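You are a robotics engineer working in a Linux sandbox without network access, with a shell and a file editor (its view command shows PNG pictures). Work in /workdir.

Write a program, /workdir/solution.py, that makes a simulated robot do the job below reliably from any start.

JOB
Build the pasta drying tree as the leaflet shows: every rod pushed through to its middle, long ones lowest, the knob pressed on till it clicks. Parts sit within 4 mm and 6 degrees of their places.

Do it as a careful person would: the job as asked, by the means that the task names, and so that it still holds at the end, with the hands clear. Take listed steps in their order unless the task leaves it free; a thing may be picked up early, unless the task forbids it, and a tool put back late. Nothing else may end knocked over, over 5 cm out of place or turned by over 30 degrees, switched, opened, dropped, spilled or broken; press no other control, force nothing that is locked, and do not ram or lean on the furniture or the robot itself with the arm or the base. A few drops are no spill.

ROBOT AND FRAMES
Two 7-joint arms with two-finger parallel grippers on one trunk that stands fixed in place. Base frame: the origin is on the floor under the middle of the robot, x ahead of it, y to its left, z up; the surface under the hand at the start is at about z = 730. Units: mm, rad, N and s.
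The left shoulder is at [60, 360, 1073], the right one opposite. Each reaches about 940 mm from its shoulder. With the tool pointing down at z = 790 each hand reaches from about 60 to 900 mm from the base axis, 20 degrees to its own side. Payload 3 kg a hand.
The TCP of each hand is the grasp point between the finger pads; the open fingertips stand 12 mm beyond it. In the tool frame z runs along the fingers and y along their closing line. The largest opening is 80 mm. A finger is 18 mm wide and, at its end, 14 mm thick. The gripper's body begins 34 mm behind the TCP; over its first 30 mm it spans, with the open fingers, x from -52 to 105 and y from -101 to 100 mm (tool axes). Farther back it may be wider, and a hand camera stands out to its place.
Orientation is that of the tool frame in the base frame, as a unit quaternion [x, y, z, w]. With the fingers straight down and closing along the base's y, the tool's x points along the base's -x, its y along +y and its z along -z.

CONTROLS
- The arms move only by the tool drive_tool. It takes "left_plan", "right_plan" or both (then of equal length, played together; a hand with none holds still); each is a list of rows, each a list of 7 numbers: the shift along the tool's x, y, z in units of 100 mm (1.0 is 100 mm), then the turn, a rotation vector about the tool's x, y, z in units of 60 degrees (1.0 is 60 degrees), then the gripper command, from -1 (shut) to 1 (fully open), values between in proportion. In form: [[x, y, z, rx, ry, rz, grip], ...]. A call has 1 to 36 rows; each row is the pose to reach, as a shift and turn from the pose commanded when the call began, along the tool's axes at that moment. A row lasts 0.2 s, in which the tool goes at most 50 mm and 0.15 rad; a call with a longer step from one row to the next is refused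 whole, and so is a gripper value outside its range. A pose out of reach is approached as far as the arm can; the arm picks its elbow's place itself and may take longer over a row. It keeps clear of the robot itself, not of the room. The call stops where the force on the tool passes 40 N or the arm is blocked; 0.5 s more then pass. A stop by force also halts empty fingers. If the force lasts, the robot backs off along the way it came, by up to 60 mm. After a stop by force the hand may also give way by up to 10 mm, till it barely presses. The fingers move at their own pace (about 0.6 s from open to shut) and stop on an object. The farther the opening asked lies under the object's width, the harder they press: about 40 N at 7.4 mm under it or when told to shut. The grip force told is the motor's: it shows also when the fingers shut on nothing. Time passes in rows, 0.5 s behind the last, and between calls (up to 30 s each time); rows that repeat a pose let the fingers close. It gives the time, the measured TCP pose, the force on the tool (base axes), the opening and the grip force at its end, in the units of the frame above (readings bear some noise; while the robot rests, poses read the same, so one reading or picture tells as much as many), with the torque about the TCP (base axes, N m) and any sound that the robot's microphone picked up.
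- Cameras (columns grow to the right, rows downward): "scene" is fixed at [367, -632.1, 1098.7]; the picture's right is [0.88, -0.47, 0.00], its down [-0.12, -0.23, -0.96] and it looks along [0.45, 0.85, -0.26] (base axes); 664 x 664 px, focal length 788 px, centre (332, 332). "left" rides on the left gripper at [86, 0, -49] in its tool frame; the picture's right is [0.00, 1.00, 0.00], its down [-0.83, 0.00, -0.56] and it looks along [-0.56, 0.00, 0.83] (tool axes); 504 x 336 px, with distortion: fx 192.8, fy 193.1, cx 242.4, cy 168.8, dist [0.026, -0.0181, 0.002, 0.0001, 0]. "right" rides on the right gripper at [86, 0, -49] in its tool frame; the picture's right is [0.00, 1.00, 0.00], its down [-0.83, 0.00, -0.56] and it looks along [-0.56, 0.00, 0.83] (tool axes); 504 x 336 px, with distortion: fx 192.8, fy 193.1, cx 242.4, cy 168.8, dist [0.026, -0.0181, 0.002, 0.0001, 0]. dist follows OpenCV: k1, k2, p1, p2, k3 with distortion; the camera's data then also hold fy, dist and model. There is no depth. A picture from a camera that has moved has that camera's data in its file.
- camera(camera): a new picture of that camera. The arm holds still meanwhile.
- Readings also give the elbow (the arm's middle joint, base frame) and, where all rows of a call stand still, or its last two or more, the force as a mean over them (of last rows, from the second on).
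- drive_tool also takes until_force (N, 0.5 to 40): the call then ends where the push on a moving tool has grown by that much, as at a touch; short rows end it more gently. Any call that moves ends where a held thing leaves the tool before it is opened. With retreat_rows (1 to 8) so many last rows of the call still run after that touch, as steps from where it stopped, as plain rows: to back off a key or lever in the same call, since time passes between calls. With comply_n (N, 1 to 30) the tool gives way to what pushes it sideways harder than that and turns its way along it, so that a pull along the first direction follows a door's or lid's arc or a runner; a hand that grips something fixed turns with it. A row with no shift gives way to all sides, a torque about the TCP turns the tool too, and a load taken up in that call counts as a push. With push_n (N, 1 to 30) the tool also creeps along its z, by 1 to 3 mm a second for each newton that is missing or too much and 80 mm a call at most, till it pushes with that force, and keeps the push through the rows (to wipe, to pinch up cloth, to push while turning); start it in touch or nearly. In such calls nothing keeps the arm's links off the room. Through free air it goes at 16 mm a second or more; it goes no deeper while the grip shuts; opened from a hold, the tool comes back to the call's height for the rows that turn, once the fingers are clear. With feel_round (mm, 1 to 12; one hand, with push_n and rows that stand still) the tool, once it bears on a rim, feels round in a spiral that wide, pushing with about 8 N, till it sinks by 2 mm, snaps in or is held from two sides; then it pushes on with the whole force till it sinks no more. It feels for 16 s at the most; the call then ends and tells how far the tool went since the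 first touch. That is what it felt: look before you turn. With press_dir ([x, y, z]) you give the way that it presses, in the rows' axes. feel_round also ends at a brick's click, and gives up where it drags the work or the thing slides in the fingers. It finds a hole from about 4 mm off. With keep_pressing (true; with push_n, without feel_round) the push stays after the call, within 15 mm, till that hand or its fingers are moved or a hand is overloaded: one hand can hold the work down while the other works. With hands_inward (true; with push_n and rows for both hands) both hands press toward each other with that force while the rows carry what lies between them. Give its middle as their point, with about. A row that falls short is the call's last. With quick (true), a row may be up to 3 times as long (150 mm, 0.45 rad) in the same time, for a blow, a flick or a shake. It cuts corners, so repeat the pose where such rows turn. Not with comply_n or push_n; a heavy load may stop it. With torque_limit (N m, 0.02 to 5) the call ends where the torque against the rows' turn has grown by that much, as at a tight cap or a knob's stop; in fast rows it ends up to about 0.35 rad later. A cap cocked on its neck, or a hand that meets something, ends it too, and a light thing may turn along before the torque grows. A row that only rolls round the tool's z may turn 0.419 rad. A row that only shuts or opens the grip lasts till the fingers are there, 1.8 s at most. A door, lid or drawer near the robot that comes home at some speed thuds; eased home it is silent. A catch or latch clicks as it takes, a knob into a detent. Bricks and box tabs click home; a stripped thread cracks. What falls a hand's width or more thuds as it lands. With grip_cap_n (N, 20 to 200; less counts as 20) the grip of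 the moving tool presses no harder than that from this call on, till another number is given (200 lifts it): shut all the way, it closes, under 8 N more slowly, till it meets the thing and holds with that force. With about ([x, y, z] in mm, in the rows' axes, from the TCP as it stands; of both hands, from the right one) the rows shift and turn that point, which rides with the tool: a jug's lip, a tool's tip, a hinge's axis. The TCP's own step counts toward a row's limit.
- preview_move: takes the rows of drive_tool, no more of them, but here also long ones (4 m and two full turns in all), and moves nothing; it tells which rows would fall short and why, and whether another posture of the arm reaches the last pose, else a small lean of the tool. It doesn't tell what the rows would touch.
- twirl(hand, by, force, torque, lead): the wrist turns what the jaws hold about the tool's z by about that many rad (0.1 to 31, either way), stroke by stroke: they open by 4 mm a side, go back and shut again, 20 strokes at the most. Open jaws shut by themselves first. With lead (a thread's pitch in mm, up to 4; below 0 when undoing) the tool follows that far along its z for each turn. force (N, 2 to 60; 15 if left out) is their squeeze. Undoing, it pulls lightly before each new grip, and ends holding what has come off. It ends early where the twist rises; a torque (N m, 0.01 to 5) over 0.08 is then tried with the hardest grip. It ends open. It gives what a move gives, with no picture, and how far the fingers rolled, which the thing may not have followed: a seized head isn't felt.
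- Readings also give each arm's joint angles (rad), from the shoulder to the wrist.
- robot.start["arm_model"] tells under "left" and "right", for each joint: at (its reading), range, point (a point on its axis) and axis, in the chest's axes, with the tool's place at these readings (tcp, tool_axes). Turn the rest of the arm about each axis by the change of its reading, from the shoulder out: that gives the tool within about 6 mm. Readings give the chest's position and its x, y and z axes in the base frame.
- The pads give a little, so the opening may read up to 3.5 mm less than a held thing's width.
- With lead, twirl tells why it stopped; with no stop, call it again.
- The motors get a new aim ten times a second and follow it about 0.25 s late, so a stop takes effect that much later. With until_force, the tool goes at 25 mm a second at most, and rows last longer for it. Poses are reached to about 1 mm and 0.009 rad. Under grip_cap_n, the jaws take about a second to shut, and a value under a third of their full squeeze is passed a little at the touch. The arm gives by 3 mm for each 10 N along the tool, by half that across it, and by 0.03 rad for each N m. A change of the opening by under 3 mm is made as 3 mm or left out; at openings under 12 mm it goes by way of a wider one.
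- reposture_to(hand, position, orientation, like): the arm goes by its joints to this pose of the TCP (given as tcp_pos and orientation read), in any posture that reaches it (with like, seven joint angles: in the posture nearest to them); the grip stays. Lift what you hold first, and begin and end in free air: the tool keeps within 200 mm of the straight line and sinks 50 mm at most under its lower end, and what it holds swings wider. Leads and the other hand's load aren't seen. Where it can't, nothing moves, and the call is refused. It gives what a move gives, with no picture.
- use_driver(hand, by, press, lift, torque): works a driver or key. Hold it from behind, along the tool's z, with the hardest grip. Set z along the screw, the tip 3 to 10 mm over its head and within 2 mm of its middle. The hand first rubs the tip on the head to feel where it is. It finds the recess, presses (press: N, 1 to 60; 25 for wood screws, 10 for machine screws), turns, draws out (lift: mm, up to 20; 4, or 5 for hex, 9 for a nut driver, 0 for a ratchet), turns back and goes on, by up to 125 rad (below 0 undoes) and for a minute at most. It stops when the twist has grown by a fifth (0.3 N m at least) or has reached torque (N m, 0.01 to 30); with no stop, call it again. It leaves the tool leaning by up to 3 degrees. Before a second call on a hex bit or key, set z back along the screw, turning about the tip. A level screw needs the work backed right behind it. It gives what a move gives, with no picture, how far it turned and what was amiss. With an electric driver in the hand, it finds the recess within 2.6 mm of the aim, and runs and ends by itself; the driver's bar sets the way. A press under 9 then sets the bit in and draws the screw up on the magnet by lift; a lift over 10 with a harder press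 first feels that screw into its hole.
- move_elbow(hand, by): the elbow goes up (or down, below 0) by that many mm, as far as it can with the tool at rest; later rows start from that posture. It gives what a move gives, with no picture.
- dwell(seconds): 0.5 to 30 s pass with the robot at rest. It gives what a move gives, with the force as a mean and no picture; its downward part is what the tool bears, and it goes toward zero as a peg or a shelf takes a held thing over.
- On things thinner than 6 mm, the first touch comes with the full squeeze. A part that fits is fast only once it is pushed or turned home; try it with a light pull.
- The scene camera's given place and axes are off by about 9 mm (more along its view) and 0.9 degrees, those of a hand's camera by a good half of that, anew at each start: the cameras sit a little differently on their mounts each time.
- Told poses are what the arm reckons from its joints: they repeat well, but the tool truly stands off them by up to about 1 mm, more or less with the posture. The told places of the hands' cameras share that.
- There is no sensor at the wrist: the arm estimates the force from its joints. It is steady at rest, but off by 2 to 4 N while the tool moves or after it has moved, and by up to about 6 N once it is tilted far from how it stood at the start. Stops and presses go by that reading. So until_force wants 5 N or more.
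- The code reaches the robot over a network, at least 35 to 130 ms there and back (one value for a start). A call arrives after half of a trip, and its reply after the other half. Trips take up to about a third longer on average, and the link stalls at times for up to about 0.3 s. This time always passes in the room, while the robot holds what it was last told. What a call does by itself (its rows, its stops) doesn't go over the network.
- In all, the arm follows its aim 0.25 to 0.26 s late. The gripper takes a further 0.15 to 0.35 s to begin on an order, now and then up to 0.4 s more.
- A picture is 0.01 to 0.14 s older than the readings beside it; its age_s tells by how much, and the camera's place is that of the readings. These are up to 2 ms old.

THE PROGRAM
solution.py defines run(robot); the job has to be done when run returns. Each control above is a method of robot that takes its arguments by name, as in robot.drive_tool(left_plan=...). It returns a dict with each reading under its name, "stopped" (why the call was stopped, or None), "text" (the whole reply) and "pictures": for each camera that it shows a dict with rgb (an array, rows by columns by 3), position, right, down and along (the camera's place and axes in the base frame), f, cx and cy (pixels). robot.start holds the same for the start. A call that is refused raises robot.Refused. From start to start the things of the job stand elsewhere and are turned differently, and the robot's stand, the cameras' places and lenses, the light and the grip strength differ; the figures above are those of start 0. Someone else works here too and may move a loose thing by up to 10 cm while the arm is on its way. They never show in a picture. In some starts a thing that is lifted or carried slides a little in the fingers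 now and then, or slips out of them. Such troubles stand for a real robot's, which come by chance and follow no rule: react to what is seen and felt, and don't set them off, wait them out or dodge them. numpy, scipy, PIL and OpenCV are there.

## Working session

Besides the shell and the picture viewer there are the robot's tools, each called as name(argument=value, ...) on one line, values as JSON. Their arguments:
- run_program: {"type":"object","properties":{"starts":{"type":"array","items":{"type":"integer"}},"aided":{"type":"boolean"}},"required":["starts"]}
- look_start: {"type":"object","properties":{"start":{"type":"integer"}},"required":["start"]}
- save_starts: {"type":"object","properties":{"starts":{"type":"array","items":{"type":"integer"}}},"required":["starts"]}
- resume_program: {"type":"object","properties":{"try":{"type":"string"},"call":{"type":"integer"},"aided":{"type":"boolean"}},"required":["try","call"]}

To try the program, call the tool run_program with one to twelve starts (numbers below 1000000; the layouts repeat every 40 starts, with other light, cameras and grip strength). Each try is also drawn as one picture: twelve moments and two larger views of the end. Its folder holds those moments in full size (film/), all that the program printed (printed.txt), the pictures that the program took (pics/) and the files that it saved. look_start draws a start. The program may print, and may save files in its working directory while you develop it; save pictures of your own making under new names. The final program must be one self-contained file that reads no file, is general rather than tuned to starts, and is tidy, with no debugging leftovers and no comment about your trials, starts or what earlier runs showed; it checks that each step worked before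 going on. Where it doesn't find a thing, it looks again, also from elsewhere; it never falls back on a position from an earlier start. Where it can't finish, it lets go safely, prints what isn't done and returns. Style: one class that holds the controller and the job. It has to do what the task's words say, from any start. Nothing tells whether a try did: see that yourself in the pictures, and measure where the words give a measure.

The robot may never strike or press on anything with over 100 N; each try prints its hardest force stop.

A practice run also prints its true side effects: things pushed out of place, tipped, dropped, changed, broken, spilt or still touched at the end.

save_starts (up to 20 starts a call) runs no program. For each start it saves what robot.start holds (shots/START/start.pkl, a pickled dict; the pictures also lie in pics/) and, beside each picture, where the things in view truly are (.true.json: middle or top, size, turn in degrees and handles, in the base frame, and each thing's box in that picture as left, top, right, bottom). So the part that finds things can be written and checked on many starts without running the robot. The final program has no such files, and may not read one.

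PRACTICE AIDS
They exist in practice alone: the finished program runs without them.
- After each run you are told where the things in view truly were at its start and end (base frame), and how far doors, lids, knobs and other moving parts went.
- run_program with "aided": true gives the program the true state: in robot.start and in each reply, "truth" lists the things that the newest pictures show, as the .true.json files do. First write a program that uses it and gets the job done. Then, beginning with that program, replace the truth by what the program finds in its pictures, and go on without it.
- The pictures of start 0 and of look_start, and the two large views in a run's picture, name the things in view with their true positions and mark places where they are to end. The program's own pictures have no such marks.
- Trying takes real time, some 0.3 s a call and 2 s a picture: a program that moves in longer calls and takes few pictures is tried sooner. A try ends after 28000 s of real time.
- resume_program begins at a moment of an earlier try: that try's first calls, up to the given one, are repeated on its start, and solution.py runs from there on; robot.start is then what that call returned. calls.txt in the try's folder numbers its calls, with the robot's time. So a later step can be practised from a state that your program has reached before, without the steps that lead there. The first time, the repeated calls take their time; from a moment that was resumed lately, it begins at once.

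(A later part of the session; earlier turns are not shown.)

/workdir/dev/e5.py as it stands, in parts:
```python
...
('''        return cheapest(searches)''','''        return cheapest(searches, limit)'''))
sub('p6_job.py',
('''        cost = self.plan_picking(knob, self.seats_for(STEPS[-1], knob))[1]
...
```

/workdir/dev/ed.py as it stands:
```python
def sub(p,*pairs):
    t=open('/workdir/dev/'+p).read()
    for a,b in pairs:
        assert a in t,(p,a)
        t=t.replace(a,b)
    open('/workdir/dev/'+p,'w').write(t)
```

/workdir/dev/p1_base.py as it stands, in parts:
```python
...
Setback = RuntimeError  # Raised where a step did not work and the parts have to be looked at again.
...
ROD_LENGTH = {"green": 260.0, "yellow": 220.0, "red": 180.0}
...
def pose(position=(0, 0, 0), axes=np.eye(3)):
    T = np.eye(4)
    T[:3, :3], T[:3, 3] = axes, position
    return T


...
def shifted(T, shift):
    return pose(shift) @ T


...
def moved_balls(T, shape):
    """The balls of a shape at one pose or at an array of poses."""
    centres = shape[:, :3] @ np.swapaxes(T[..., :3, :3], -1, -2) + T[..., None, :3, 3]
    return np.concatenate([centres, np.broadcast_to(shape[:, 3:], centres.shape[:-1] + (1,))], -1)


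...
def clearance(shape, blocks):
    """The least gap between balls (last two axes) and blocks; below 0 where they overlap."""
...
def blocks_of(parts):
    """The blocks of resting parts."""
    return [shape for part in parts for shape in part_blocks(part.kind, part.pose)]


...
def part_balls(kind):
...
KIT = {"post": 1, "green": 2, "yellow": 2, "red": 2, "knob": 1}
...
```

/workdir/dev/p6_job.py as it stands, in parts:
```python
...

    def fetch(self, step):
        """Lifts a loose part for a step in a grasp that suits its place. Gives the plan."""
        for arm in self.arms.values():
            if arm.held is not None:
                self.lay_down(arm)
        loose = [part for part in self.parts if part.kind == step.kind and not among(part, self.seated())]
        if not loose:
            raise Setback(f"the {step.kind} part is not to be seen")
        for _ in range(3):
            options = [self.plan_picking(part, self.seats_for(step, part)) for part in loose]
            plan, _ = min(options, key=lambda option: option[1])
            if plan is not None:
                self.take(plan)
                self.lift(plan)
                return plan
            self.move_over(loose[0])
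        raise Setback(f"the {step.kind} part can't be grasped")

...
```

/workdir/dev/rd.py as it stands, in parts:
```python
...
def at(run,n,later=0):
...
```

```bash
cd /workdir/dev; cat rd.py; sed -n 1,60p hooks.py; ls ../runs/049_start359/pics | head; grep -n "" ../runs/049_start359/log.txt | sed -n 1,200p | cut -c1-220 | head -150
```

```text
"""Offline access to a run's dump: s,views = at(run,index[,state_index])"""
import sys,pickle,time,glob,functools as _f; sys.path.insert(0,'/workdir/dev')
exec(''.join(open(f'/workdir/dev/{f}.py').read() for f in ('p1_base','p2_vision','p3_motion','p4_look','p5_plan','p6_job')))
_v=open('/workdir/dev/vis.py').read(); exec(_v[_v.index('def overlay'):])
np.set_printoptions(precision=2,suppress=True,linewidth=200)
@_f.lru_cache(2)
def load(run):
    p=glob.glob(f'/workdir/runs/{run}*/dump*.pkl')[0]; f=open(p,'rb'); a=pickle.load(f); d=[]
    if not p.endswith('2.pkl'): return a
    while f.peek(1): d.append(pickle.load(f))
    return a,d
def at(run,n,later=0):
    start,dump=load(run); s=PastaTree(SimpleNamespace(start=start)); pics,st=dump[n]; st2=dump[min(n+later,len(dump)-1)][1]
    for k,(T,g) in st2['cams'].items(): s.cameras[k].pose=T; s.cameras[k].gain=g
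    for k,a in s.arms.items(): a.tool,a.q,a.width,a.opening,a.aim=st['arms'][k]
    for k,T,h in st2['parts']:
        p=new_part(k,T); s.parts.append(p)
        if h: p.hand=s.arms[h]; p.hand.held=p
    if s.parts: s.near_edge=s.parts[0].pose[0,3]-150
    return s,s.views_of(pics)
if __name__=='__main__':
    # rd.py run later n n n ... -> dev/v/m.png
    ims=[]
    for n in sys.argv[3:]:
        s,V=at(sys.argv[1],int(n),int(sys.argv[2]))
        for v in V:
            im=overlay(v,[p for p in s.parts if p.kind not in('board','leaflet')],2,scenery=s.parts,screens=True); cv2.putText(im,n,(5,25),0,.9,(255,255,0),2); ims.append(im)
    sheet('m',ims,2,(780,520))
import pickle,time,traceback,sys,os
_log=open('log.txt','w'); _S=[None]; _dump=open('dump2.pkl','wb'); _N=[0]
np.set_printoptions(precision=1,suppress=True,linewidth=200)
def note(*a):
    s=_S[0]; print(f"{s.reply.get('clock',0):6.1f}" if s and hasattr(s,'reply') else '',*a,file=_log,flush=True)
def _wrap(name,after=None,before=None):
    f=getattr(PastaTree,name)
    def g(s,*a,**k):
        if before: before(s,*a,**k)
        t=time.process_time(); r=f(s,*a,**k); s._dt=time.process_time()-t
        if after: after(s,r,*a,**k)
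        return r
    setattr(PastaTree,name,g)
def _state(s): return dict(parts=[(p.kind,p.pose,p.hand and p.hand.side) for p in s.parts],cams={k:(c.pose,c.gain) for k,c in s.cameras.items()},arms={k:(a.tool,a.q,a.width,a.opening,a.aim) for k,a in s.arms.items()})
def _views(s,pictures): s._n=_N[0]; _N[0]+=1; pickle.dump((pictures,_state(s)),_dump); _dump.flush()
_wrap('views_of',before=_views)
def _look(s,r,*n): s._v=r
_wrap('look',_look)
_refit=refit
def refit(views,part,leeway,scenery,trust=.04):
    b=part.pose; r=_refit(views,part,leeway,scenery,trust); d=step_of(inv(b)@part.pose)
    if len(views)<5 or r<.36 or np.linalg.norm(d[:3])>3: note(f' refit#{_S[0]._n} {part.kind} {"held" if part.hand else ""} s={r:.2f} n={support(views,part,scenery)[1]} moved',d[:3],d[3:]/DEG)
    return r
def _meas(s,r,step,part,*a):
    base=s.find(step.base); o,a,g=misfit(step,base.pose,r); v=s._v
    lead=step.depth-POST_HALF if step.kind in ROD_LENGTH else TENON_LENGTH*(step.kind=='post')
    L=inv(base.pose@step.place)@r; tip=apply(L,-lead*Z)
    note(f' meas#{s._n} out={o:.1f} tip',tip[:2],f'ang={g/DEG:.2f} s',*(f'{support([w],t,s.parts)[0]:.2f}/{support([w],t,s.parts)[1]}' for t in (part,base) for w in v),'base',(base.pose@step.place)[:3,3],'F',part.hand.force if part.hand else '')
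_wrap('measure',_meas)
def _drv(s,r,arm,tools,**k):
    h=re.findall('heard:.*',s.reply['text'])
    if not r or h: note(' drive',arm.side,r,str(s.reply['stopped'])[:90],h,'F',arm.force,'left %.1f'%apart(arm.tool,tools[-1])[0],'w',arm.width,[l for l in s.reply['text'].split('\n') if 'reach' in l][:1])
_wrap('drive',_drv)
def _pp(s,r,part,seats=None,shift=None,limit=None):
    p=r[0]
    if p is None: note(f'plan {part.kind} NONE {s._dt:.0f}s'); return
    G=p.grasp.pose; note(f"plan {part.kind} {p.arm.side} at{G[2,3]:.0f} tilt{np.degrees(np.arcsin(-G[2,2])):.0f} cam{np.sign(G[2,0]):+.0f} lean{np.degrees(np.arcsin(p.tools[1][2,1])):.0f} op{p.grasp.opening:.0f} c{r[1]:.1f} {s._dt:.0f}s at",p.tools[1][:3,3])
_wrap('plan_picking',_pp)
_wrap('take',lambda s,r,p:note(' took w',p.arm.width,'err',(p.arm.tool-p.tools[1])[:3,3]))
_wrap('do',before=lambda s,st:note('DO',st.name))
_wrap('lay_down',before=lambda s,*a:note('LAY DOWN'))
_wrap('press_knob',lambda s,r,k:note('pressed',s.clicked))
_wrap('watch',lambda s,r,st,a,**x:note(f' watch {s._dt:.0f}s cam',(s.other(a).aim@MOUNT)[:3,3],'holder z',a.aim[:3,2]))
_wrap('survey',lambda s,r,a:note(f'SURVEY {s._dt:.0f}s',[(p.kind,*apply(p.pose,Z*{'post':99,'knob':20.5}.get(p.kind,0)).round().astype(int).tolist()) for p in s.parts[1:]],[round(float(s.part_in(st)[1]),1) for st in STEPS]))
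def _rt(s,r,arm,goal):
    if arm.held is not None: note(f' route {s._dt:.0f}s',None if r is None else [(T@arm.held.pose)[:3,3].round().astype(int).tolist() for T in link_poses(arm.shoulder,np.r_[[arm.q],r])[:,7]])
_wrap('route',_rt)
_wrap('recover',before=lambda s:note('SETBACK',sys.exc_info()[1],[f.name for f in traceback.extract_tb(sys.exc_info()[2]) if f.name!='g'][1:]))
def run(robot):
    s=_S[0]=PastaTree(robot)
    exec(open('/workdir/dev/extra.py').read(),globals(),{'s':s})
    pickle.dump(robot.start,_dump); s.run()
    import resource; note('maxrss',resource.getrusage(resource.RUSAGE_SELF).ru_maxrss>>10)
000_left.json
000_left.png
000_right.json
000_right.png
000_scene.json
000_scene.png
003_left.json
003_left.png
007_left.json
007_left.png
1:  32.4 SURVEY 28s [('foot', 730, 75, 772), ('leaflet', 993, 127, 730), ('post', 821, 211, 758), ('green', 721, -80, 760), ('green', 714, -200, 759), ('yellow', 716, -160, 760), ('yellow', 710, -280, 760), ('red', 712, 
2:  32.4 plan knob left at27 tilt10 cam+1 lean15 op49 c2.5 0s at [689.8 430.8 759.8]
3:  32.4 DO the post into the foot
4:  32.4 plan post left at106 tilt-0 cam+1 lean0 op50 c3.2 1s at [827.7 210.7 765.4]
5:  63.8  refit#8 post  s=0.49 n=582 moved [-0.6  0.8 -0.8] [-0.   0.1  0.4]
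6:  67.4  refit#9 post  s=0.10 n=513 moved [-0.1 -3.  -1.3] [-0.7  0.  -0. ]
7:  67.4 SETBACK the post part has been moved ['do2', 'do', 'fetch', 'take']
8: 115.9  refit#16 post  s=0.11 n=1102 moved [-5.9  1.1  4.8] [-0.1  1.9  8.6]
9: 115.9  refit#16 knob  s=0.46 n=150 moved [-1.   5.8  0. ] [1.7 0.5 0. ]
10: 115.9 SURVEY 17s [('foot', 730, 75, 772), ('leaflet', 992, 127, 730), ('post', 771, 169, 759), ('green', 721, -79, 760), ('green', 714, -199, 760), ('yellow', 716, -159, 760), ('yellow', 709, -279, 760), ('red', 711,
11: 115.9 plan knob left at27 tilt10 cam+1 lean15 op49 c2.9 0s at [690.5 425.9 758.9]
12: 115.9 DO the post into the foot
13: 115.9 plan post left at153 tilt-15 cam+1 lean-0 op50 c4.1 0s at [824.8 169.1 765.5]
14: 135.1  refit#17 post  s=0.50 n=592 moved [-1.6  1.9 -0.6] [0.1 0.  0.2]
15: 138.7  refit#18 post  s=0.52 n=460 moved [-0.1 -0.3  0.2] [-0.1  0.2  0. ]
16: 144.2  took w 31.9 err [-0.4 -1.6 -1.2]
17: 145.7  refit#19 post held s=0.53 n=392 moved [ 2.5 -1.3 -0.4] [-0.6 -0.2  0.4]
18: 145.7  route 0s [[671, 169, 814], [642, 109, 890], [730, 75, 824]]
19: 157.3  watch 0s cam [ 789.5 -143.3  877.4] holder z [ 1.  -0.1  0.3]
20: 157.3  refit#20 post held s=0.50 n=459 moved [1.3 1.1 0. ] [ 0.4 -0.4 -0.1]
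21: 157.3  meas#20 out=52.2 tip [0.9 0.1] ang=0.45 s 0.43/136 0.52/184 0.60/140 0.00/0 0.40/162 0.58/244 base [729.1  74.4 772.1] F [ 3.   2.4 -3.2]
22: 162.7  meas#21 out=29.9 tip [0.2 0.4] ang=0.13 s 0.43/136 0.51/193 0.59/137 0.03/9 0.38/149 0.50/205 base [729.2  74.2 772.1] F [ 1.5  1.9 -0.7]
23: 164.2  meas#22 out=15.4 tip [-0.7  0.4] ang=0.38 s 0.44/136 0.53/190 0.53/119 0.50/21 0.39/147 0.45/183 base [729.6  73.5 772.2] F [ 5.6  2.1 -2.3]
24: 165.8  meas#23 out=-0.2 tip [-0.6 -0.3] ang=0.29 s 0.50/136 0.51/183 0.50/97 0.52/17 0.36/134 0.40/156 base [729.5  73.7 772.2] F [3.5 0.9 1.8]
25: 169.8  meas#24 out=0.1 tip [-0.6  0.2] ang=0.23 s 0.52/177 0.55/199 0.54/210 0.69/44 0.36/134 0.38/135 base [729.6  73.2 772.3] F 
26: 169.8 DO a green rod into bore 1
27: 169.8 plan green right at83 tilt15 cam+1 lean-0 op28 c1.1 0s at [637.9 -74.8 762.8]
28: 169.8 plan green right at83 tilt15 cam+1 lean-0 op28 c1.3 0s at [ 631.  -194.3  762.4]
29: 181.5  refit#25 green  s=0.52 n=306 moved [0.  0.9 1.1] [-0.1  0.  -0. ]
30: 184.1  refit#26 green  s=0.50 n=260 moved [ 0.  -0.2 -0.1] [ 0. -0. -0.]
31: 188.0  took w 9.0 err [-0.7  1.2 -0.1]
32: 189.5  refit#27 green held s=0.49 n=169 moved [-0.3 -0.3 -0.9] [-0.4  0.1 -0. ]
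33: 189.5  route 0s [[720, -79, 814], [734, -97, 845], [720, -101, 852]]
34: 196.2 FAULT ('drop', 1) [ 719.9 -100.5  852.2]
35: 198.9 SETBACK dropped ['do2', 'do', 'enter', 'approach', 'travel', 'through2']
36: 237.4  refit#34 green  s=0.18 n=505 moved [-6.1 -2.4  0.8] [1.  3.9 0. ]
37: 237.4 SURVEY 11s [('foot', 729, 75, 772), ('leaflet', 992, 127, 730), ('post', 729, 75, 872), ('green', 714, -199, 760), ('green', 719, -101, 774), ('yellow', 716, -159, 760), ('yellow', 709, -279, 760), ('red', 712,
38: 237.4 plan knob left at27 tilt10 cam+1 lean15 op49 c2.8 1s at [691.2 426.2 759.2]
39: 237.4 DO a green rod into bore 1
40: 237.4 plan green right at83 tilt15 cam+1 lean-0 op28 c1.2 0s at [ 631.1 -194.5  762.5]
41: 237.4 plan green right at83 tilt15 cam+1 lean1 op28 c1.6 0s at [ 715.1 -183.6  773.3]
42: 251.7  refit#35 green  s=0.49 n=236 moved [0.2 0.6 0.6] [-0. -0.  0.]
43: 254.2  refit#36 green  s=0.45 n=232 moved [-0.  -0.1 -0.2] [-0.1  0.  -0. ]
44: 258.0  took w 8.9 err [0.  0.6 0.4]
45: 259.6  refit#37 green held s=0.43 n=187 moved [-0.6 -0.  -0.9] [-0.3  0.2 -0. ]
46: 259.6  route 0s [[714, -199, 815], [719, -99, 853]]
47: 270.9  watch 0s cam [560.7  95.6 923. ] holder z [ 0.3  0.2 -0.9]
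48: 270.9  refit#38 green held s=0.26 n=170 moved [ 1.3  0.2 -1.8] [0.2 0.2 0. ]
49: 270.9  meas#38 out=171.6 tip [-0.3 -0.7] ang=0.56 s 0.14/80 0.35/90 0.00/0 0.53/177 0.45/30 0.00/0 base [729.   74.2 852.7] F [-0.2  0.7 -1.2]
50: 274.0  meas#39 out=152.1 tip [0.9 0.5] ang=0.23 s 0.14/89 0.38/90 0.00/0 0.52/177 0.37/26 0.00/0 base [729.1  74.1 852.6] F [-2.3 -2.7 -0.6]
51: 275.3  meas#40 out=152.2 tip [0.9 0.4] ang=0.20 s 0.15/89 0.38/90 0.00/0 0.52/177 0.36/26 0.00/0 base [729.1  74.1 852.6] F [-2.3 -2.7 -0.7]
52: 277.2  drive right False stopped in row 3 (right hand): the force on the tool changed by as much as was asked; the  [] F [-2.1  0.6 -0.3] left 6.2 w 9.0 []
53: 277.2  meas#41 out=147.3 tip [ 0.6 -0.4] ang=0.29 s 0.15/87 0.36/90 0.00/0 0.52/177 0.30/25 0.00/0 base [729.1  77.4 852.7] F [-2.1  0.6 -0.3]
54: 282.1  watch 0s cam [606.2 175.7 922.9] holder z [ 0.3  0.2 -0.9]
55: 282.1  refit#43 green held s=0.46 n=337 moved [-8.5 -0.4  2.8] [-0.2  4.8  0. ]
56: 282.1  meas#43 out=168.4 tip [-21.  -5.] ang=4.98 s 0.45/102 0.44/78 0.45/75 0.54/276 0.32/40 0.43/29 base [729.4  77.9 852.7] F [-0.8  0.6  0.3]
57: 285.7  meas#44 out=151.9 tip [1. 0.] ang=0.31 s 0.46/88 0.43/78 0.39/68 0.55/276 0.29/43 0.46/29 base [729.4  77.9 852.7] F [ 0.2 -0.4  0.1]
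58: 287.5  drive right False stopped in row 3 (right hand): the force on the tool changed by as much as was asked; the  [] F [-1.8  0.6 -1.4] left 12.5 w 9.0 []
59: 287.5  meas#45 out=153.8 tip [ 0.6 -0.3] ang=1.05 s 0.47/90 0.42/79 0.41/67 0.53/276 0.32/43 0.44/31 base [729.4  80.7 852.8] F [-1.8  0.6 -1.4]
60: 292.3  watch 1s cam [560.9 100.9 924.4] holder z [ 0.3  0.3 -0.9]
61: 292.3  refit#47 green held s=0.47 n=289 moved [ 0.  -0.2 -0. ] [-0.1  0.1 -0. ]
62: 292.3  meas#47 out=164.9 tip [-0.9 -1.8] ang=0.21 s 0.46/104 0.43/78 0.29/13 0.53/139 0.23/46 0.41/19 base [729.4  80.7 852.8] F [ 0.5 -1.3 -1.5]
63: 295.5  meas#48 out=152.8 tip [0.1 1.4] ang=0.41 s 0.45/105 0.41/77 0.27/9 0.53/139 0.27/42 0.44/20 base [729.4  80.8 852.8] F [-0.5 -2.   0.6]
64: 297.3  drive right False stopped in row 3 (right hand): the force on the tool changed by as much as was asked; the  [] F [-1.7 -0.6  1.1] left 12.4 w 9.0 []
65: 297.3  meas#49 out=152.9 tip [0.6 0.9] ang=0.50 s 0.44/105 0.42/78 0.25/9 0.53/144 0.21/44 0.42/19 base [729.3  83.3 852.8] F [-1.7 -0.6  1.1]
66: 298.7 SETBACK the green part does not go into its hole ['do2', 'do', 'enter']
67: 303.5  refit#50 green held s=0.44 n=212 moved [ 0.2 -0.  -1.5] [ 0.  -0.6 -0. ]
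68: 303.5 LAY DOWN
69: 303.5  route 0s [[716, -80, 853], [696, -157, 814], [713, -199, 808]]
70: 312.4  drive right False stopped in row 6 (right hand): the force on the tool changed by as much as was asked; the  [] F [-0.6 -0.6 -0.5] left 4.1 w 9.0 []
71: 354.2  refit#57 green  s=0.49 n=474 moved [ 5.8 -0.3  1. ] [ 0.  -4.4 -0. ]
72: 354.2  refit#57 green  s=0.10 n=544 moved [ 0.8  1.1 -2.3] [3.4 1.  0. ]
73: 354.2  refit#57 knob  s=0.41 n=132 moved [ 0.2 -0.1  3.2] [0.  0.3 0. ]
74: 354.2 SURVEY 11s [('foot', 730, 85, 772), ('leaflet', 992, 127, 730), ('post', 729, 85, 872), ('green', 713, -199, 760), ('green', 682, -76, 774), ('yellow', 716, -159, 760), ('yellow', 709, -279, 760), ('red', 711, 
75: 354.2 plan knob left at27 tilt10 cam+1 lean15 op49 c2.8 0s at [694.3 426.8 759. ]
76: 354.2 DO a green rod into bore 1
77: 354.2 plan green right at91 tilt15 cam+1 lean-0 op28 c3.1 1s at [ 622.3 -193.   762.7]
78: 354.2 plan green right at102 tilt15 cam+1 lean1 op28 c6.2 1s at [ 649.9 -173.4  779.1]
79: 369.2  refit#58 green  s=0.49 n=247 moved [0.1 0.2 0.5] [-0.2 -0.   0. ]
80: 371.7  refit#59 green  s=0.48 n=243 moved [-0.1 -0.2 -0.5] [0. 0. 0.]
81: 375.8  took w 9.0 err [-0.1  0.3 -0.3]
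82: 377.3  refit#60 green held s=0.39 n=181 moved [-0.1 -0.2 -1.2] [-0.4 -0.1  0. ]
83: 377.3  route 0s [[714, -199, 815], [712, -88, 853]]
84: 388.9  watch 0s cam [559.5 105.  924.7] holder z [ 0.   0.3 -1. ]
85: 388.9  refit#61 green held s=0.46 n=218 moved [ 1.7 -0.2  1.7] [-0. -0. -0.]
86: 388.9  meas#61 out=174.7 tip [-0.5  1.9] ang=1.03 s 0.44/108 0.49/90 0.17/22 0.49/153 0.55/40 0.41/17 base [729.4  83.8 852.9] F [0.2 0.8 0. ]
87: 391.9  meas#62 out=152.5 tip [ 0.9 -0.2] ang=0.40 s 0.43/107 0.45/90 0.23/12 0.48/153 0.53/36 0.41/17 base [729.5  83.7 852.8] F [-0.2 -0.4 -0.2]
88: 393.1  meas#63 out=152.4 tip [ 1.  -0.1] ang=0.36 s 0.44/107 0.46/90 0.24/12 0.50/152 0.53/36 0.41/17 base [729.5  83.6 852.8] F [-0.7  0.3 -0.6]
89: 395.0  drive right False stopped in row 3 (right hand): the force on the tool changed by as much as was asked; the  [] F [ 0.5 -1.6 -0.4] left 3.3 w 9.0 []
90: 395.0  meas#64 out=142.4 tip [ 1.3 -0.3] ang=1.39 s 0.40/98 0.47/86 0.17/8 0.52/163 0.47/36 0.42/20 base [729.4  84.9 852.9] F [ 0.5 -1.6 -0.4]
91: 396.4  refit#65 green held s=0.45 n=186 moved [ 0.  -0.   1.1] [-0.   0.3 -0. ]
92: 396.4  meas#65 out=142.1 tip [ 1.  -0.5] ang=1.55 s 0.41/98 0.46/85 0.13/4 0.51/173 0.46/36 0.45/23 base [729.8  91.8 853. ] F [-1.6 -5.8 -0.4]
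93: 405.0  watch 0s cam [606.5 190.1 923.2] holder z [ 0.   0.2 -1. ]
94: 405.0  refit#67 green held s=0.47 n=376 moved [ 0.5  0.  -0.6] [ 0.  0. -0.]
95: 405.0  meas#67 out=167.3 tip [-2.7  0.1] ang=1.27 s 0.44/98 0.49/90 0.40/83 0.55/275 0.42/40 0.53/40 base [729.9  89.9 852.9] F [0.  0.2 0.2]
96: 408.1  meas#68 out=152.5 tip [-0.8 -0.1] ang=0.21 s 0.44/91 0.47/90 0.38/76 0.53/275 0.37/38 0.53/40 base [729.8  89.9 852.8] F [ 0.4  0.7 -0.7]
97: 409.9  meas#69 out=141.4 tip [-0.1 -0.1] ang=2.08 s 0.43/86 0.47/86 0.40/68 0.53/280 0.30/37 0.52/43 base [729.8  92.8 853. ] F [-0.9 -2.  -1.2]
98: 411.3  refit#70 green held s=0.47 n=238 moved [0.3 0.  1.4] [ 0.   0.1 -0. ]
99: 411.3  meas#70 out=141.1 tip [ 0.4 -0.8] ang=1.98 s 0.42/86 0.48/86 0.39/65 0.54/282 0.34/28 0.50/38 base [730.3  98.  853.1] F [ 0.2 -6.2  2. ]
100: 420.8  watch 1s cam [561.  118.3 924.8] holder z [ 0.   0.3 -1. ]
101: 420.8  refit#72 green held s=0.47 n=317 moved [-0.  -0.  -0.2] [-0.   0.2 -0. ]
102: 420.8  meas#72 out=168.2 tip [-0.1 -0.2] ang=0.53 s 0.45/107 0.49/90 0.22/21 0.51/148 0.46/38 0.46/17 base [730.4  95.1 852.9] F [ 1.8  0.3 -0.3]
103: 423.9  meas#73 out=152.3 tip [-0.6  0.2] ang=0.13 s 0.44/106 0.49/90 0.21/14 0.50/148 0.37/38 0.47/19 base [730.3  95.2 852.8] F [-0.2 -0.3  0.6]
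104: 425.6  meas#74 out=139.6 tip [-0.2 -0.8] ang=0.11 s 0.40/96 0.48/85 0.23/10 0.49/149 0.28/37 0.47/17 base [730.3  95.4 852.9] F [-1.5 -3.3 -0.6]
105: 426.8  meas#75 out=139.2 tip [ 0.1 -0.8] ang=0.16 s 0.40/96 0.48/85 0.21/9 0.52/158 0.28/36 0.44/18 base [730.7  99.6 852.9] F [-1.3 -6.6  1.6]
106: 429.0 SETBACK the green part does not go into its hole ['do2', 'do', 'enter']
107: 433.5  refit#76 green held s=0.47 n=227 moved [ 0.6  0.  -0.9] [-0.  -0.4  0. ]
108: 433.5 LAY DOWN
109: 433.5  route 0s [[714, -66, 854], [712, -199, 817]]
110: 442.1  drive right False stopped in row 6 (right hand): the force on the tool changed by as much as was asked; the  [] F [ 0.4 -1.1  1.1] left 2.5 w 9.0 []
111: 484.4  refit#83 green  s=0.45 n=550 moved [ -1.2  -2.  -14.7] [ 8.2 -0.4 -0. ]
112: 484.4  refit#83 knob  s=0.43 n=118 moved [-0.3  0.9  3.5] [3.2 1.6 0. ]
113: 484.4 SURVEY 10s [('foot', 731, 101, 772), ('leaflet', 992, 127, 730), ('post', 731, 101, 872), ('green', 713, -199, 760), ('green', 689, -63, 774), ('yellow', 716, -159, 760), ('yellow', 710, -278, 763), ('red', 71
114: 484.4 plan knob left at27 tilt10 cam+1 lean15 op49 c2.8 0s at [697.5 428.  759.1]
115: 484.4 DO a green rod into bore 1
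116: 484.4 plan green right at83 tilt15 cam+1 lean-0 op20 c4.7 1s at [ 630.5 -192.9  762.6]
117: 484.4 plan green left at67 tilt6 cam+1 lean29 op28 c7.1 2s at [697.6   3.  781.7]
118: 499.8  refit#84 green  s=0.52 n=243 moved [-0.4  0.2  0.6] [-0.   0.3 -0. ]
119: 502.3  refit#85 green  s=0.49 n=236 moved [ 0.   0.1 -0.3] [-0.   0.1 -0. ]
120: 506.2  took w 9.0 err [-0.5 -0.1  0. ]
121: 507.7  refit#86 green held s=0.49 n=184 moved [-0.9 -0.  -1.4] [-0.2  0.3 -0. ]
122: 507.7  route 0s [[714, -199, 815], [710, -72, 852]]
123: 518.9  watch 0s cam [560.8 121.9 922.9] holder z [ 0.   0.3 -1. ]
124: 518.9  refit#87 green held s=0.53 n=170 moved [ 1.4 -0.2  1.8] [-0.1  0.   0. ]
125: 518.9  meas#87 out=174.7 tip [-1.4 -0.3] ang=0.69 s 0.49/76 0.54/91 0.03/3 0.56/176 0.55/41 0.00/0 base [730.9 100.3 852.6] F [-0.6  0.1 -1.1]
126: 521.8  meas#88 out=151.9 tip [0.7 0.4] ang=0.23 s 0.47/86 0.50/91 0.12/3 0.54/176 0.58/36 0.00/0 base [730.8 100.2 852.6] F [-1.2 -0.8 -0.7]
127: 523.0  meas#89 out=151.8 tip [0.7 0.5] ang=0.25 s 0.47/86 0.51/91 0.09/3 0.52/176 0.58/36 0.00/0 base [730.9 100.1 852.6] F [-0.8 -0.8 -1.4]
128: 524.6  meas#90 out=137.8 tip [0.7 0.1] ang=0.29 s 0.42/79 0.52/86 0.00/0 0.53/176 0.57/34 0.00/0 base [730.9 100.2 852.6] F [ 0.1 -0.7 -0.3]
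129: 525.8  meas#91 out=131.3 tip [1.2 0.2] ang=0.48 s 0.39/77 0.52/86 0.00/0 0.52/176 0.57/30 0.00/0 base [730.9 100.3 852.6] F [-1.1  0.1 -0.2]
130: 527.7  meas#92 out=107.8 tip [1.5 0.6] ang=0.69 s 0.37/74 0.49/84 0.00/0 0.51/176 0.58/22 0.00/0 base [731.  100.3 852.6] F [-0.8 -0.3  0.1]
131: 530.1  meas#93 out=71.9 tip [-0.4 -0.3] ang=0.29 s 0.44/89 0.48/78 0.00/0 0.51/176 0.55/19 0.00/0 base [730.9 100.5 852.6] F [-1.5 -1.1 -1.2]
132: 532.6  meas#94 out=35.3 tip [-0.1 -0. ] ang=0.44 s 0.52/99 0.45/73 0.00/0 0.51/176 0.46/17 0.00/0 base [730.7 100.6 852.6] F [-2.2 -1.3 -0.5]
133: 535.0  meas#95 out=0.1 tip [ 0.5 -0.3] ang=0.58 s 0.59/96 0.47/66 0.28/6 0.51/176 0.46/22 0.00/0 base [731.  100.6 852.6] F [ 0.1 -0.9 -0.4]
134: 538.5  meas#96 out=0.1 tip [-1.  -0.5] ang=0.06 s 0.56/129 0.49/70 0.27/6 0.49/176 0.59/129 0.00/0 base [730.9 100.5 852.6] F 
135: 538.5 DO a green rod into bore 2
136: 538.5 plan green right at68 tilt15 cam+1 lean1 op28 c5.0 1s at [ 676.7 -130.3  779.1]
137: 543.2  refit#97 green  s=0.53 n=241 moved [  0.7   0.1 -17.6] [-0.3 -0.1  0. ]
138: 543.2 SETBACK the green part has been moved ['do2', 'do', 'fetch', 'take']
139: 586.8 SURVEY 11s [('foot', 731, 101, 772), ('leaflet', 992, 127, 730), ('post', 731, 101, 872), ('green', 731, 101, 852), ('green', 692, -44, 774), ('yellow', 716, -159, 760), ('yellow', 709, -279, 762), ('red', 711
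140: 586.8 DO a green rod into bore 2
141: 586.8 plan green right at92 tilt15 cam+1 lean1 op28 c3.7 1s at [ 675.9 -134.9  778.9]
142: 600.1  refit#105 green  s=0.57 n=275 moved [0.1 0.3 0.4] [-0.2  0.1 -0. ]
143: 602.6  refit#106 green  s=0.56 n=276 moved [0.  0.1 1.5] [ 0.1 -0.  -0. ]
144: 606.3  took w 8.7 err [-2.  -1.9  0.3]
145: 607.8  refit#107 green held s=0.56 n=236 moved [ 0.2 -0.4 -1.6] [-0.4 -0.3  0. ]
146: 607.8  route 0s [[690, -44, 829], [620, 29, 824], [590, 69, 849], [557, 107, 873], [558, 122, 874]]
147: 618.3  watch 0s cam [763.4 321.2 967.7] holder z [ 0.3  0.2 -0.9]
148: 618.3  refit#108 green held s=0.52 n=302 moved [-0.4  0.6 -0.5] [ 0.3 -0.3 -0. ]
149: 618.3  meas#108 out=174.5 tip [0.4 1.7] ang=0.34 s 0.57/109 0.36/98 0.62/94 0.55/150 0.46/32 0.52/244 base [731.2 100.  874.7] F [-1.  -0.4  0.8]
150: 621.5  meas#109 out=152.1 tip [-0.3 -0.1] ang=0.14 s 0.54/109 0.38/98 0.58/94 0.54/151 0.48/31 0.52/238 base [731.2 100.  874.8] F [ 0.5  0.5 -0.8]
```

View /workdir/dev/v/m.png

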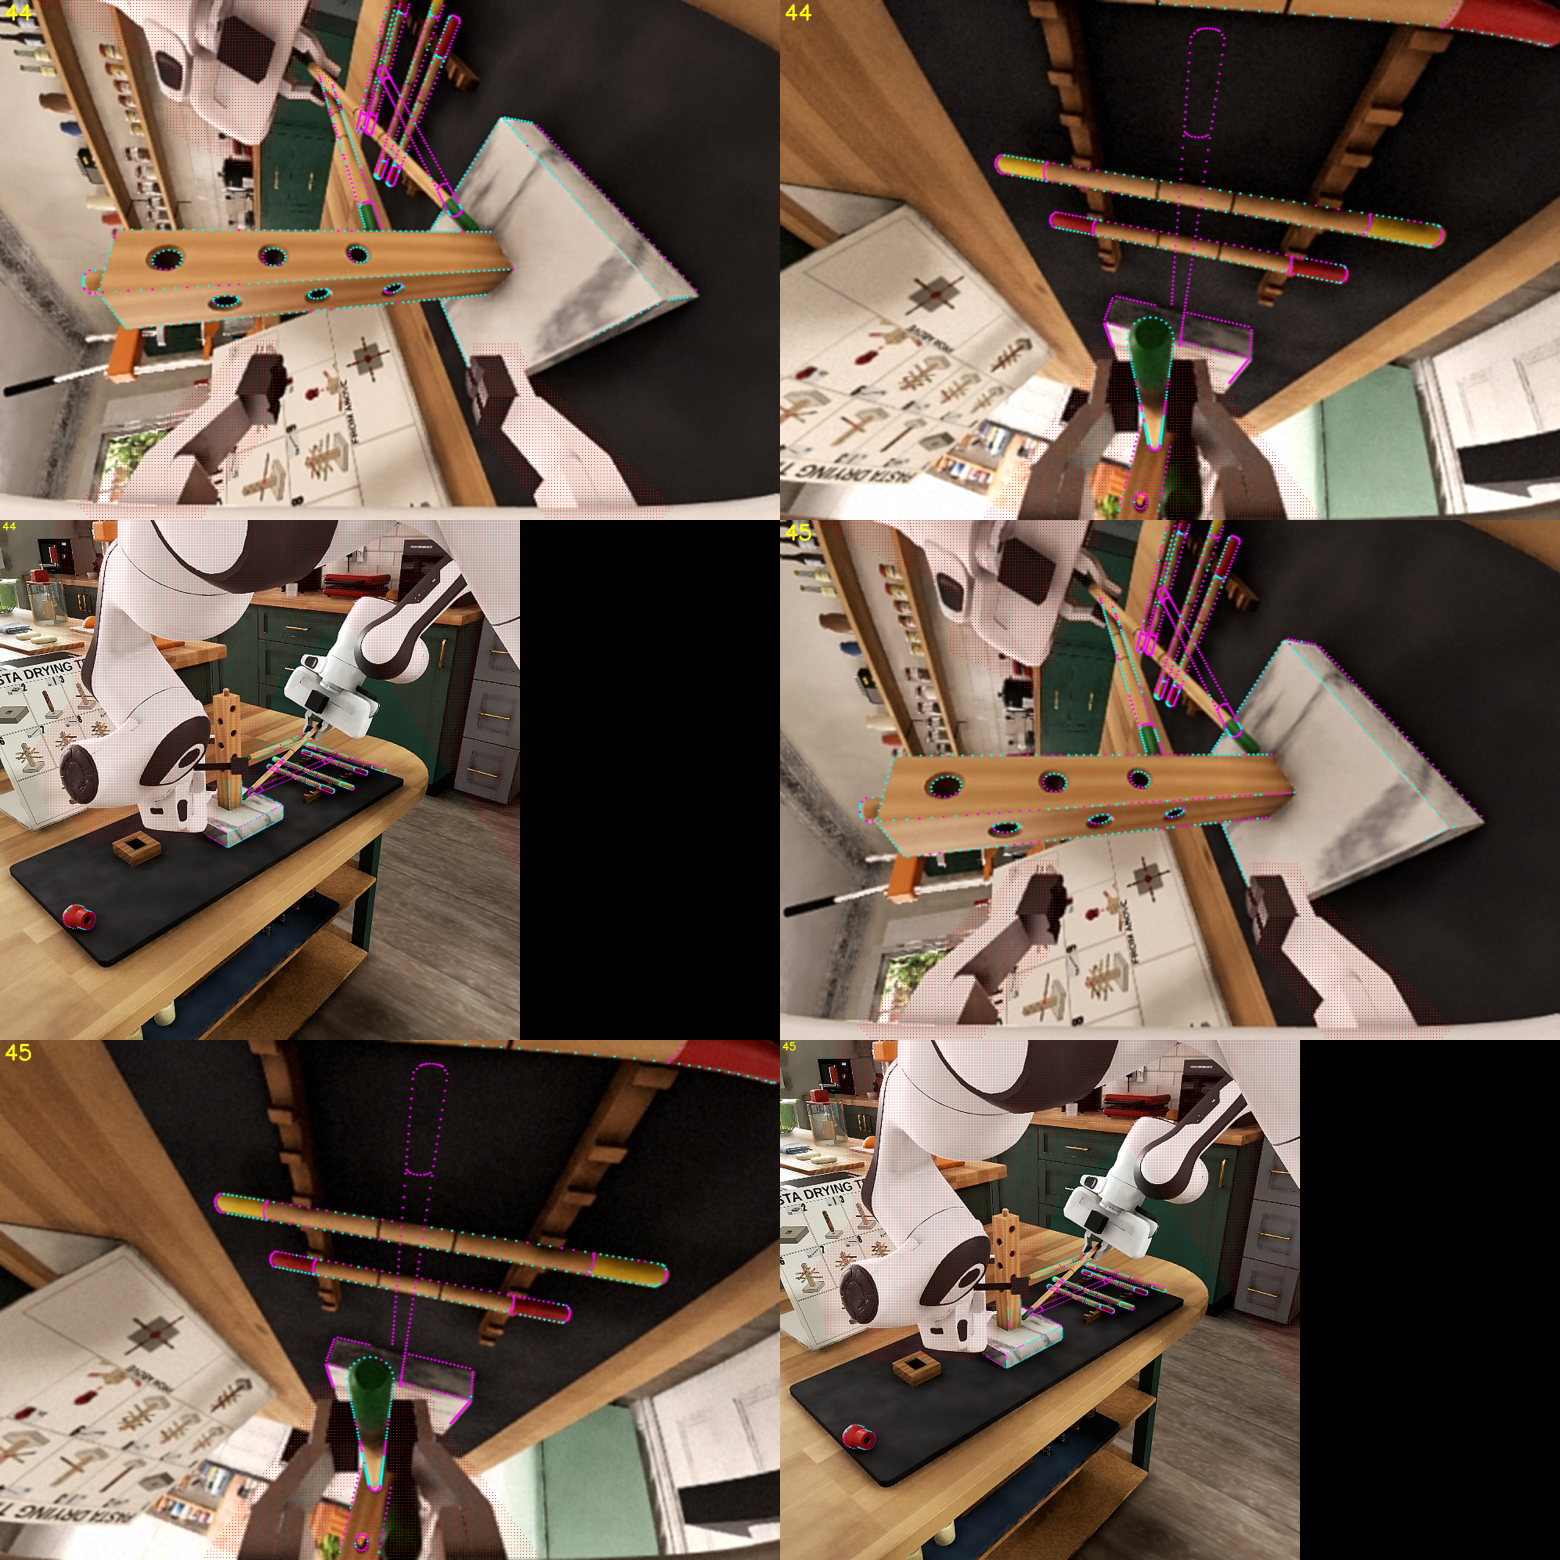

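```bash
cd /workdir/dev; grep -n "def part_balls" -A14 p1_base.py; grep -n "def part_blocks" -A22 p1_base.py; grep -n "def clearance" -A16 p1_base.py; grep -n "def blocks_of" -A4 p*.py; grep -n "def among" -A3 p*.py
```

```text
320:def part_balls(kind):
321-    if kind == "post":
322-        return np.vstack([balls((-10, 10), (-10, 10), np.linspace(6, POST_LENGTH - 6, 14), 6.5),
323-                          balls((-8, 8), (-4, 4), [6 - TENON_LENGTH], 6), balls([0], [0], [POST_LENGTH + 7], 5)])
324-    if kind == "knob":
325-        return np.r_[balls([0], [0], [KNOB_BALL], 15), balls((-5, 5), (-5, 5), [6], 6)]
326-    half = ROD_LENGTH[kind] / 2 - ROD_RADIUS
327-    return balls([0], [0], np.linspace(-half, half, int(half / 5)), ROD_RADIUS)
328-
329-
330-# ---------------------------------------------------------------- steps and grasps
331-
332-
333-def new_step(name, kind, base, place, depth):
334-    """A step: the kind of part, what takes it, its place on that, and how far it slides in along its -z."""
295:def part_blocks(kind, T):
296-    if kind == "board":
297-        return [block(T, (0, 0, -10), (*BOARD_HALF, 10))] + [block(T, centre, half) for centre, half in BOARD_FITTINGS]
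298-    if kind == "foot":
299-        return [block(T, (0, 0, -FOOT_HEIGHT / 2), (FOOT_HALF, FOOT_HALF, FOOT_HEIGHT / 2))]
300-    if kind == "leaflet":
301-        return [block(T @ turn(Y, LEAFLET_LEAN), (1, 0, LEAFLET_HALF[1]), (1, *LEAFLET_HALF))]
302-    if kind == "post":
303-        return [block(T, (0, 0, POST_LENGTH / 2), (POST_HALF, POST_HALF, POST_LENGTH / 2)),
304-                block(T, (0, 0, -TENON_LENGTH / 2), (*TENON_HALF, TENON_LENGTH / 2)),
305-                block(T, (0, 0, POST_LENGTH), (0, 0, PEG_LENGTH - PEG_RADIUS), PEG_RADIUS)]
306-    if kind == "knob":
307-        return [block(T, (0, 0, KNOB_BALL), (0, 0, 0), 15.5), block(T, (0, 0, 8), (3, 3, 1), 9)]
308-    return [block(T, (0, 0, 0), (0, 0, ROD_LENGTH[kind] / 2 - 3), ROD_RADIUS)]
309-
310-
311-def blocks_of(parts):
312-    """The blocks of resting parts."""
313-    return [shape for part in parts for shape in part_blocks(part.kind, part.pose)]
314-
315-
316-def middle_of(kind, T):
317-    return apply(T, {"post": POST_LENGTH / 2, "knob": KNOB_BALL}.get(kind, 0) * Z)
266:def clearance(shape, blocks):
267-    """The least gap between balls (last two axes) and blocks; below 0 where they overlap."""
268-    centres = np.ascontiguousarray(shape.reshape(-1, 4)[:, :3].T)
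269-    least = np.full(centres.shape[1], 500.0)
270-    for T, half, radius in blocks:
271-        out = abs(T[:3, :3].T @ (centres - T[:3, 3:])) - half[:, None]
272-        least = np.minimum(least, np.sqrt((np.maximum(out, 0) ** 2).sum(0)) + np.minimum(out.max(0), 0) - radius)
273-    return (least.reshape(shape.shape[:-1]) - shape[..., 3]).min(-1)
274-
275-
276-def arm_blocks(arm, q):
277-    """An arm with room to spare, as the other one sees it."""
278-    links = link_poses(arm.shoulder, q)
279-    return [block(links[7], (-10, 0, -72), (22, 82, 20), 22),
280-            block(links[7], (0, 0, -10), (4, max(arm.opening, arm.width) / 2 + 18, 16), 10),
281-            block(links[7], (60, 0, -70), (30, 0, 0), 26), block(links[7], (0, 0, -185), (0, 0, 55), 65),
282-            block(links[5], (-30, 0, 0), (30, 0, 0), 95), block(links[4], (0, 0, -190), (0, 0, 190), 100),
p1_base.py:311:def blocks_of(parts):
p1_base.py-312-    """The blocks of resting parts."""
p1_base.py-313-    return [shape for part in parts for shape in part_blocks(part.kind, part.pose)]
p1_base.py-314-
p1_base.py-315-
p1_base.py:55:def among(thing, things):
p1_base.py-56-    return any(thing is other for other in things)
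p1_base.py-57-
p1_base.py-58-
```

```bash
cd /workdir/dev; cat > t49.py <<'E'
from ed import sub
sub('p6_job.py',('''    def fetch(self, step):
''','''    def is_covered(self, part):
        """Whether a rod lies across this part and would be lifted with it."""
        rods = [rod for rod in self.parts if rod.kind in ROD_LENGTH and rod is not part]
        return clearance(moved_balls(shifted(part.pose, 12 * Z), part_balls(part.kind)), blocks_of(rods)) < 0

    def fetch(self, step):
'''),('''            raise Setback(f"the {step.kind} part is not to be seen")
        for _ in range(3):
''','''            raise Setback(f"the {step.kind} part is not to be seen")
        loose = [part for part in loose if not self.is_covered(part)] or loose
        for _ in range(3):
'''))
E
PYTHONPATH=. python3 t49.py; cat > t50.py <<'E'
from rd import *
for n in (25,35,58,84,97):
    s,V=at('049_start359',n)
    print(n,[(p.kind,p.pose[:3,3].round().astype(int).tolist(),bool(s.is_covered(p))) for p in s.parts if p.kind in KIT and p.kind!='post'])
E
python3 t50.py
```

```text
25 [('green', [721, -79, 760], False), ('green', [714, -199, 760], False), ('yellow', [716, -159, 760], False), ('yellow', [709, -279, 760], False), ('red', [711, -239, 760], False), ('red', [718, -119, 760], False), ('knob', [664, 419, 759], False)]
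35 [('green', [714, -199, 760], True), ('green', [719, -101, 774], False), ('yellow', [716, -159, 760], True), ('yellow', [709, -279, 760], False), ('red', [712, -239, 760], False), ('red', [718, -120, 760], True), ('knob', [665, 420, 759], False)]
58 [('green', [713, -199, 760], True), ('green', [682, -76, 774], False), ('yellow', [716, -159, 760], True), ('yellow', [709, -279, 760], False), ('red', [711, -239, 760], False), ('red', [718, -119, 761], True), ('knob', [668, 421, 759], False)]
84 [('green', [713, -199, 760], True), ('green', [689, -63, 774], False), ('yellow', [716, -159, 760], True), ('yellow', [710, -278, 763], False), ('red', [712, -239, 762], False), ('red', [718, -119, 760], True), ('knob', [671, 421, 758], False)]
97 [('green', [731, 100, 852], False), ('green', [689, -63, 774], False), ('yellow', [716, -159, 760], True), ('yellow', [710, -278, 763], False), ('red', [712, -239, 762], False), ('red', [718, -119, 760], True), ('knob', [671, 421, 758], False)]
```

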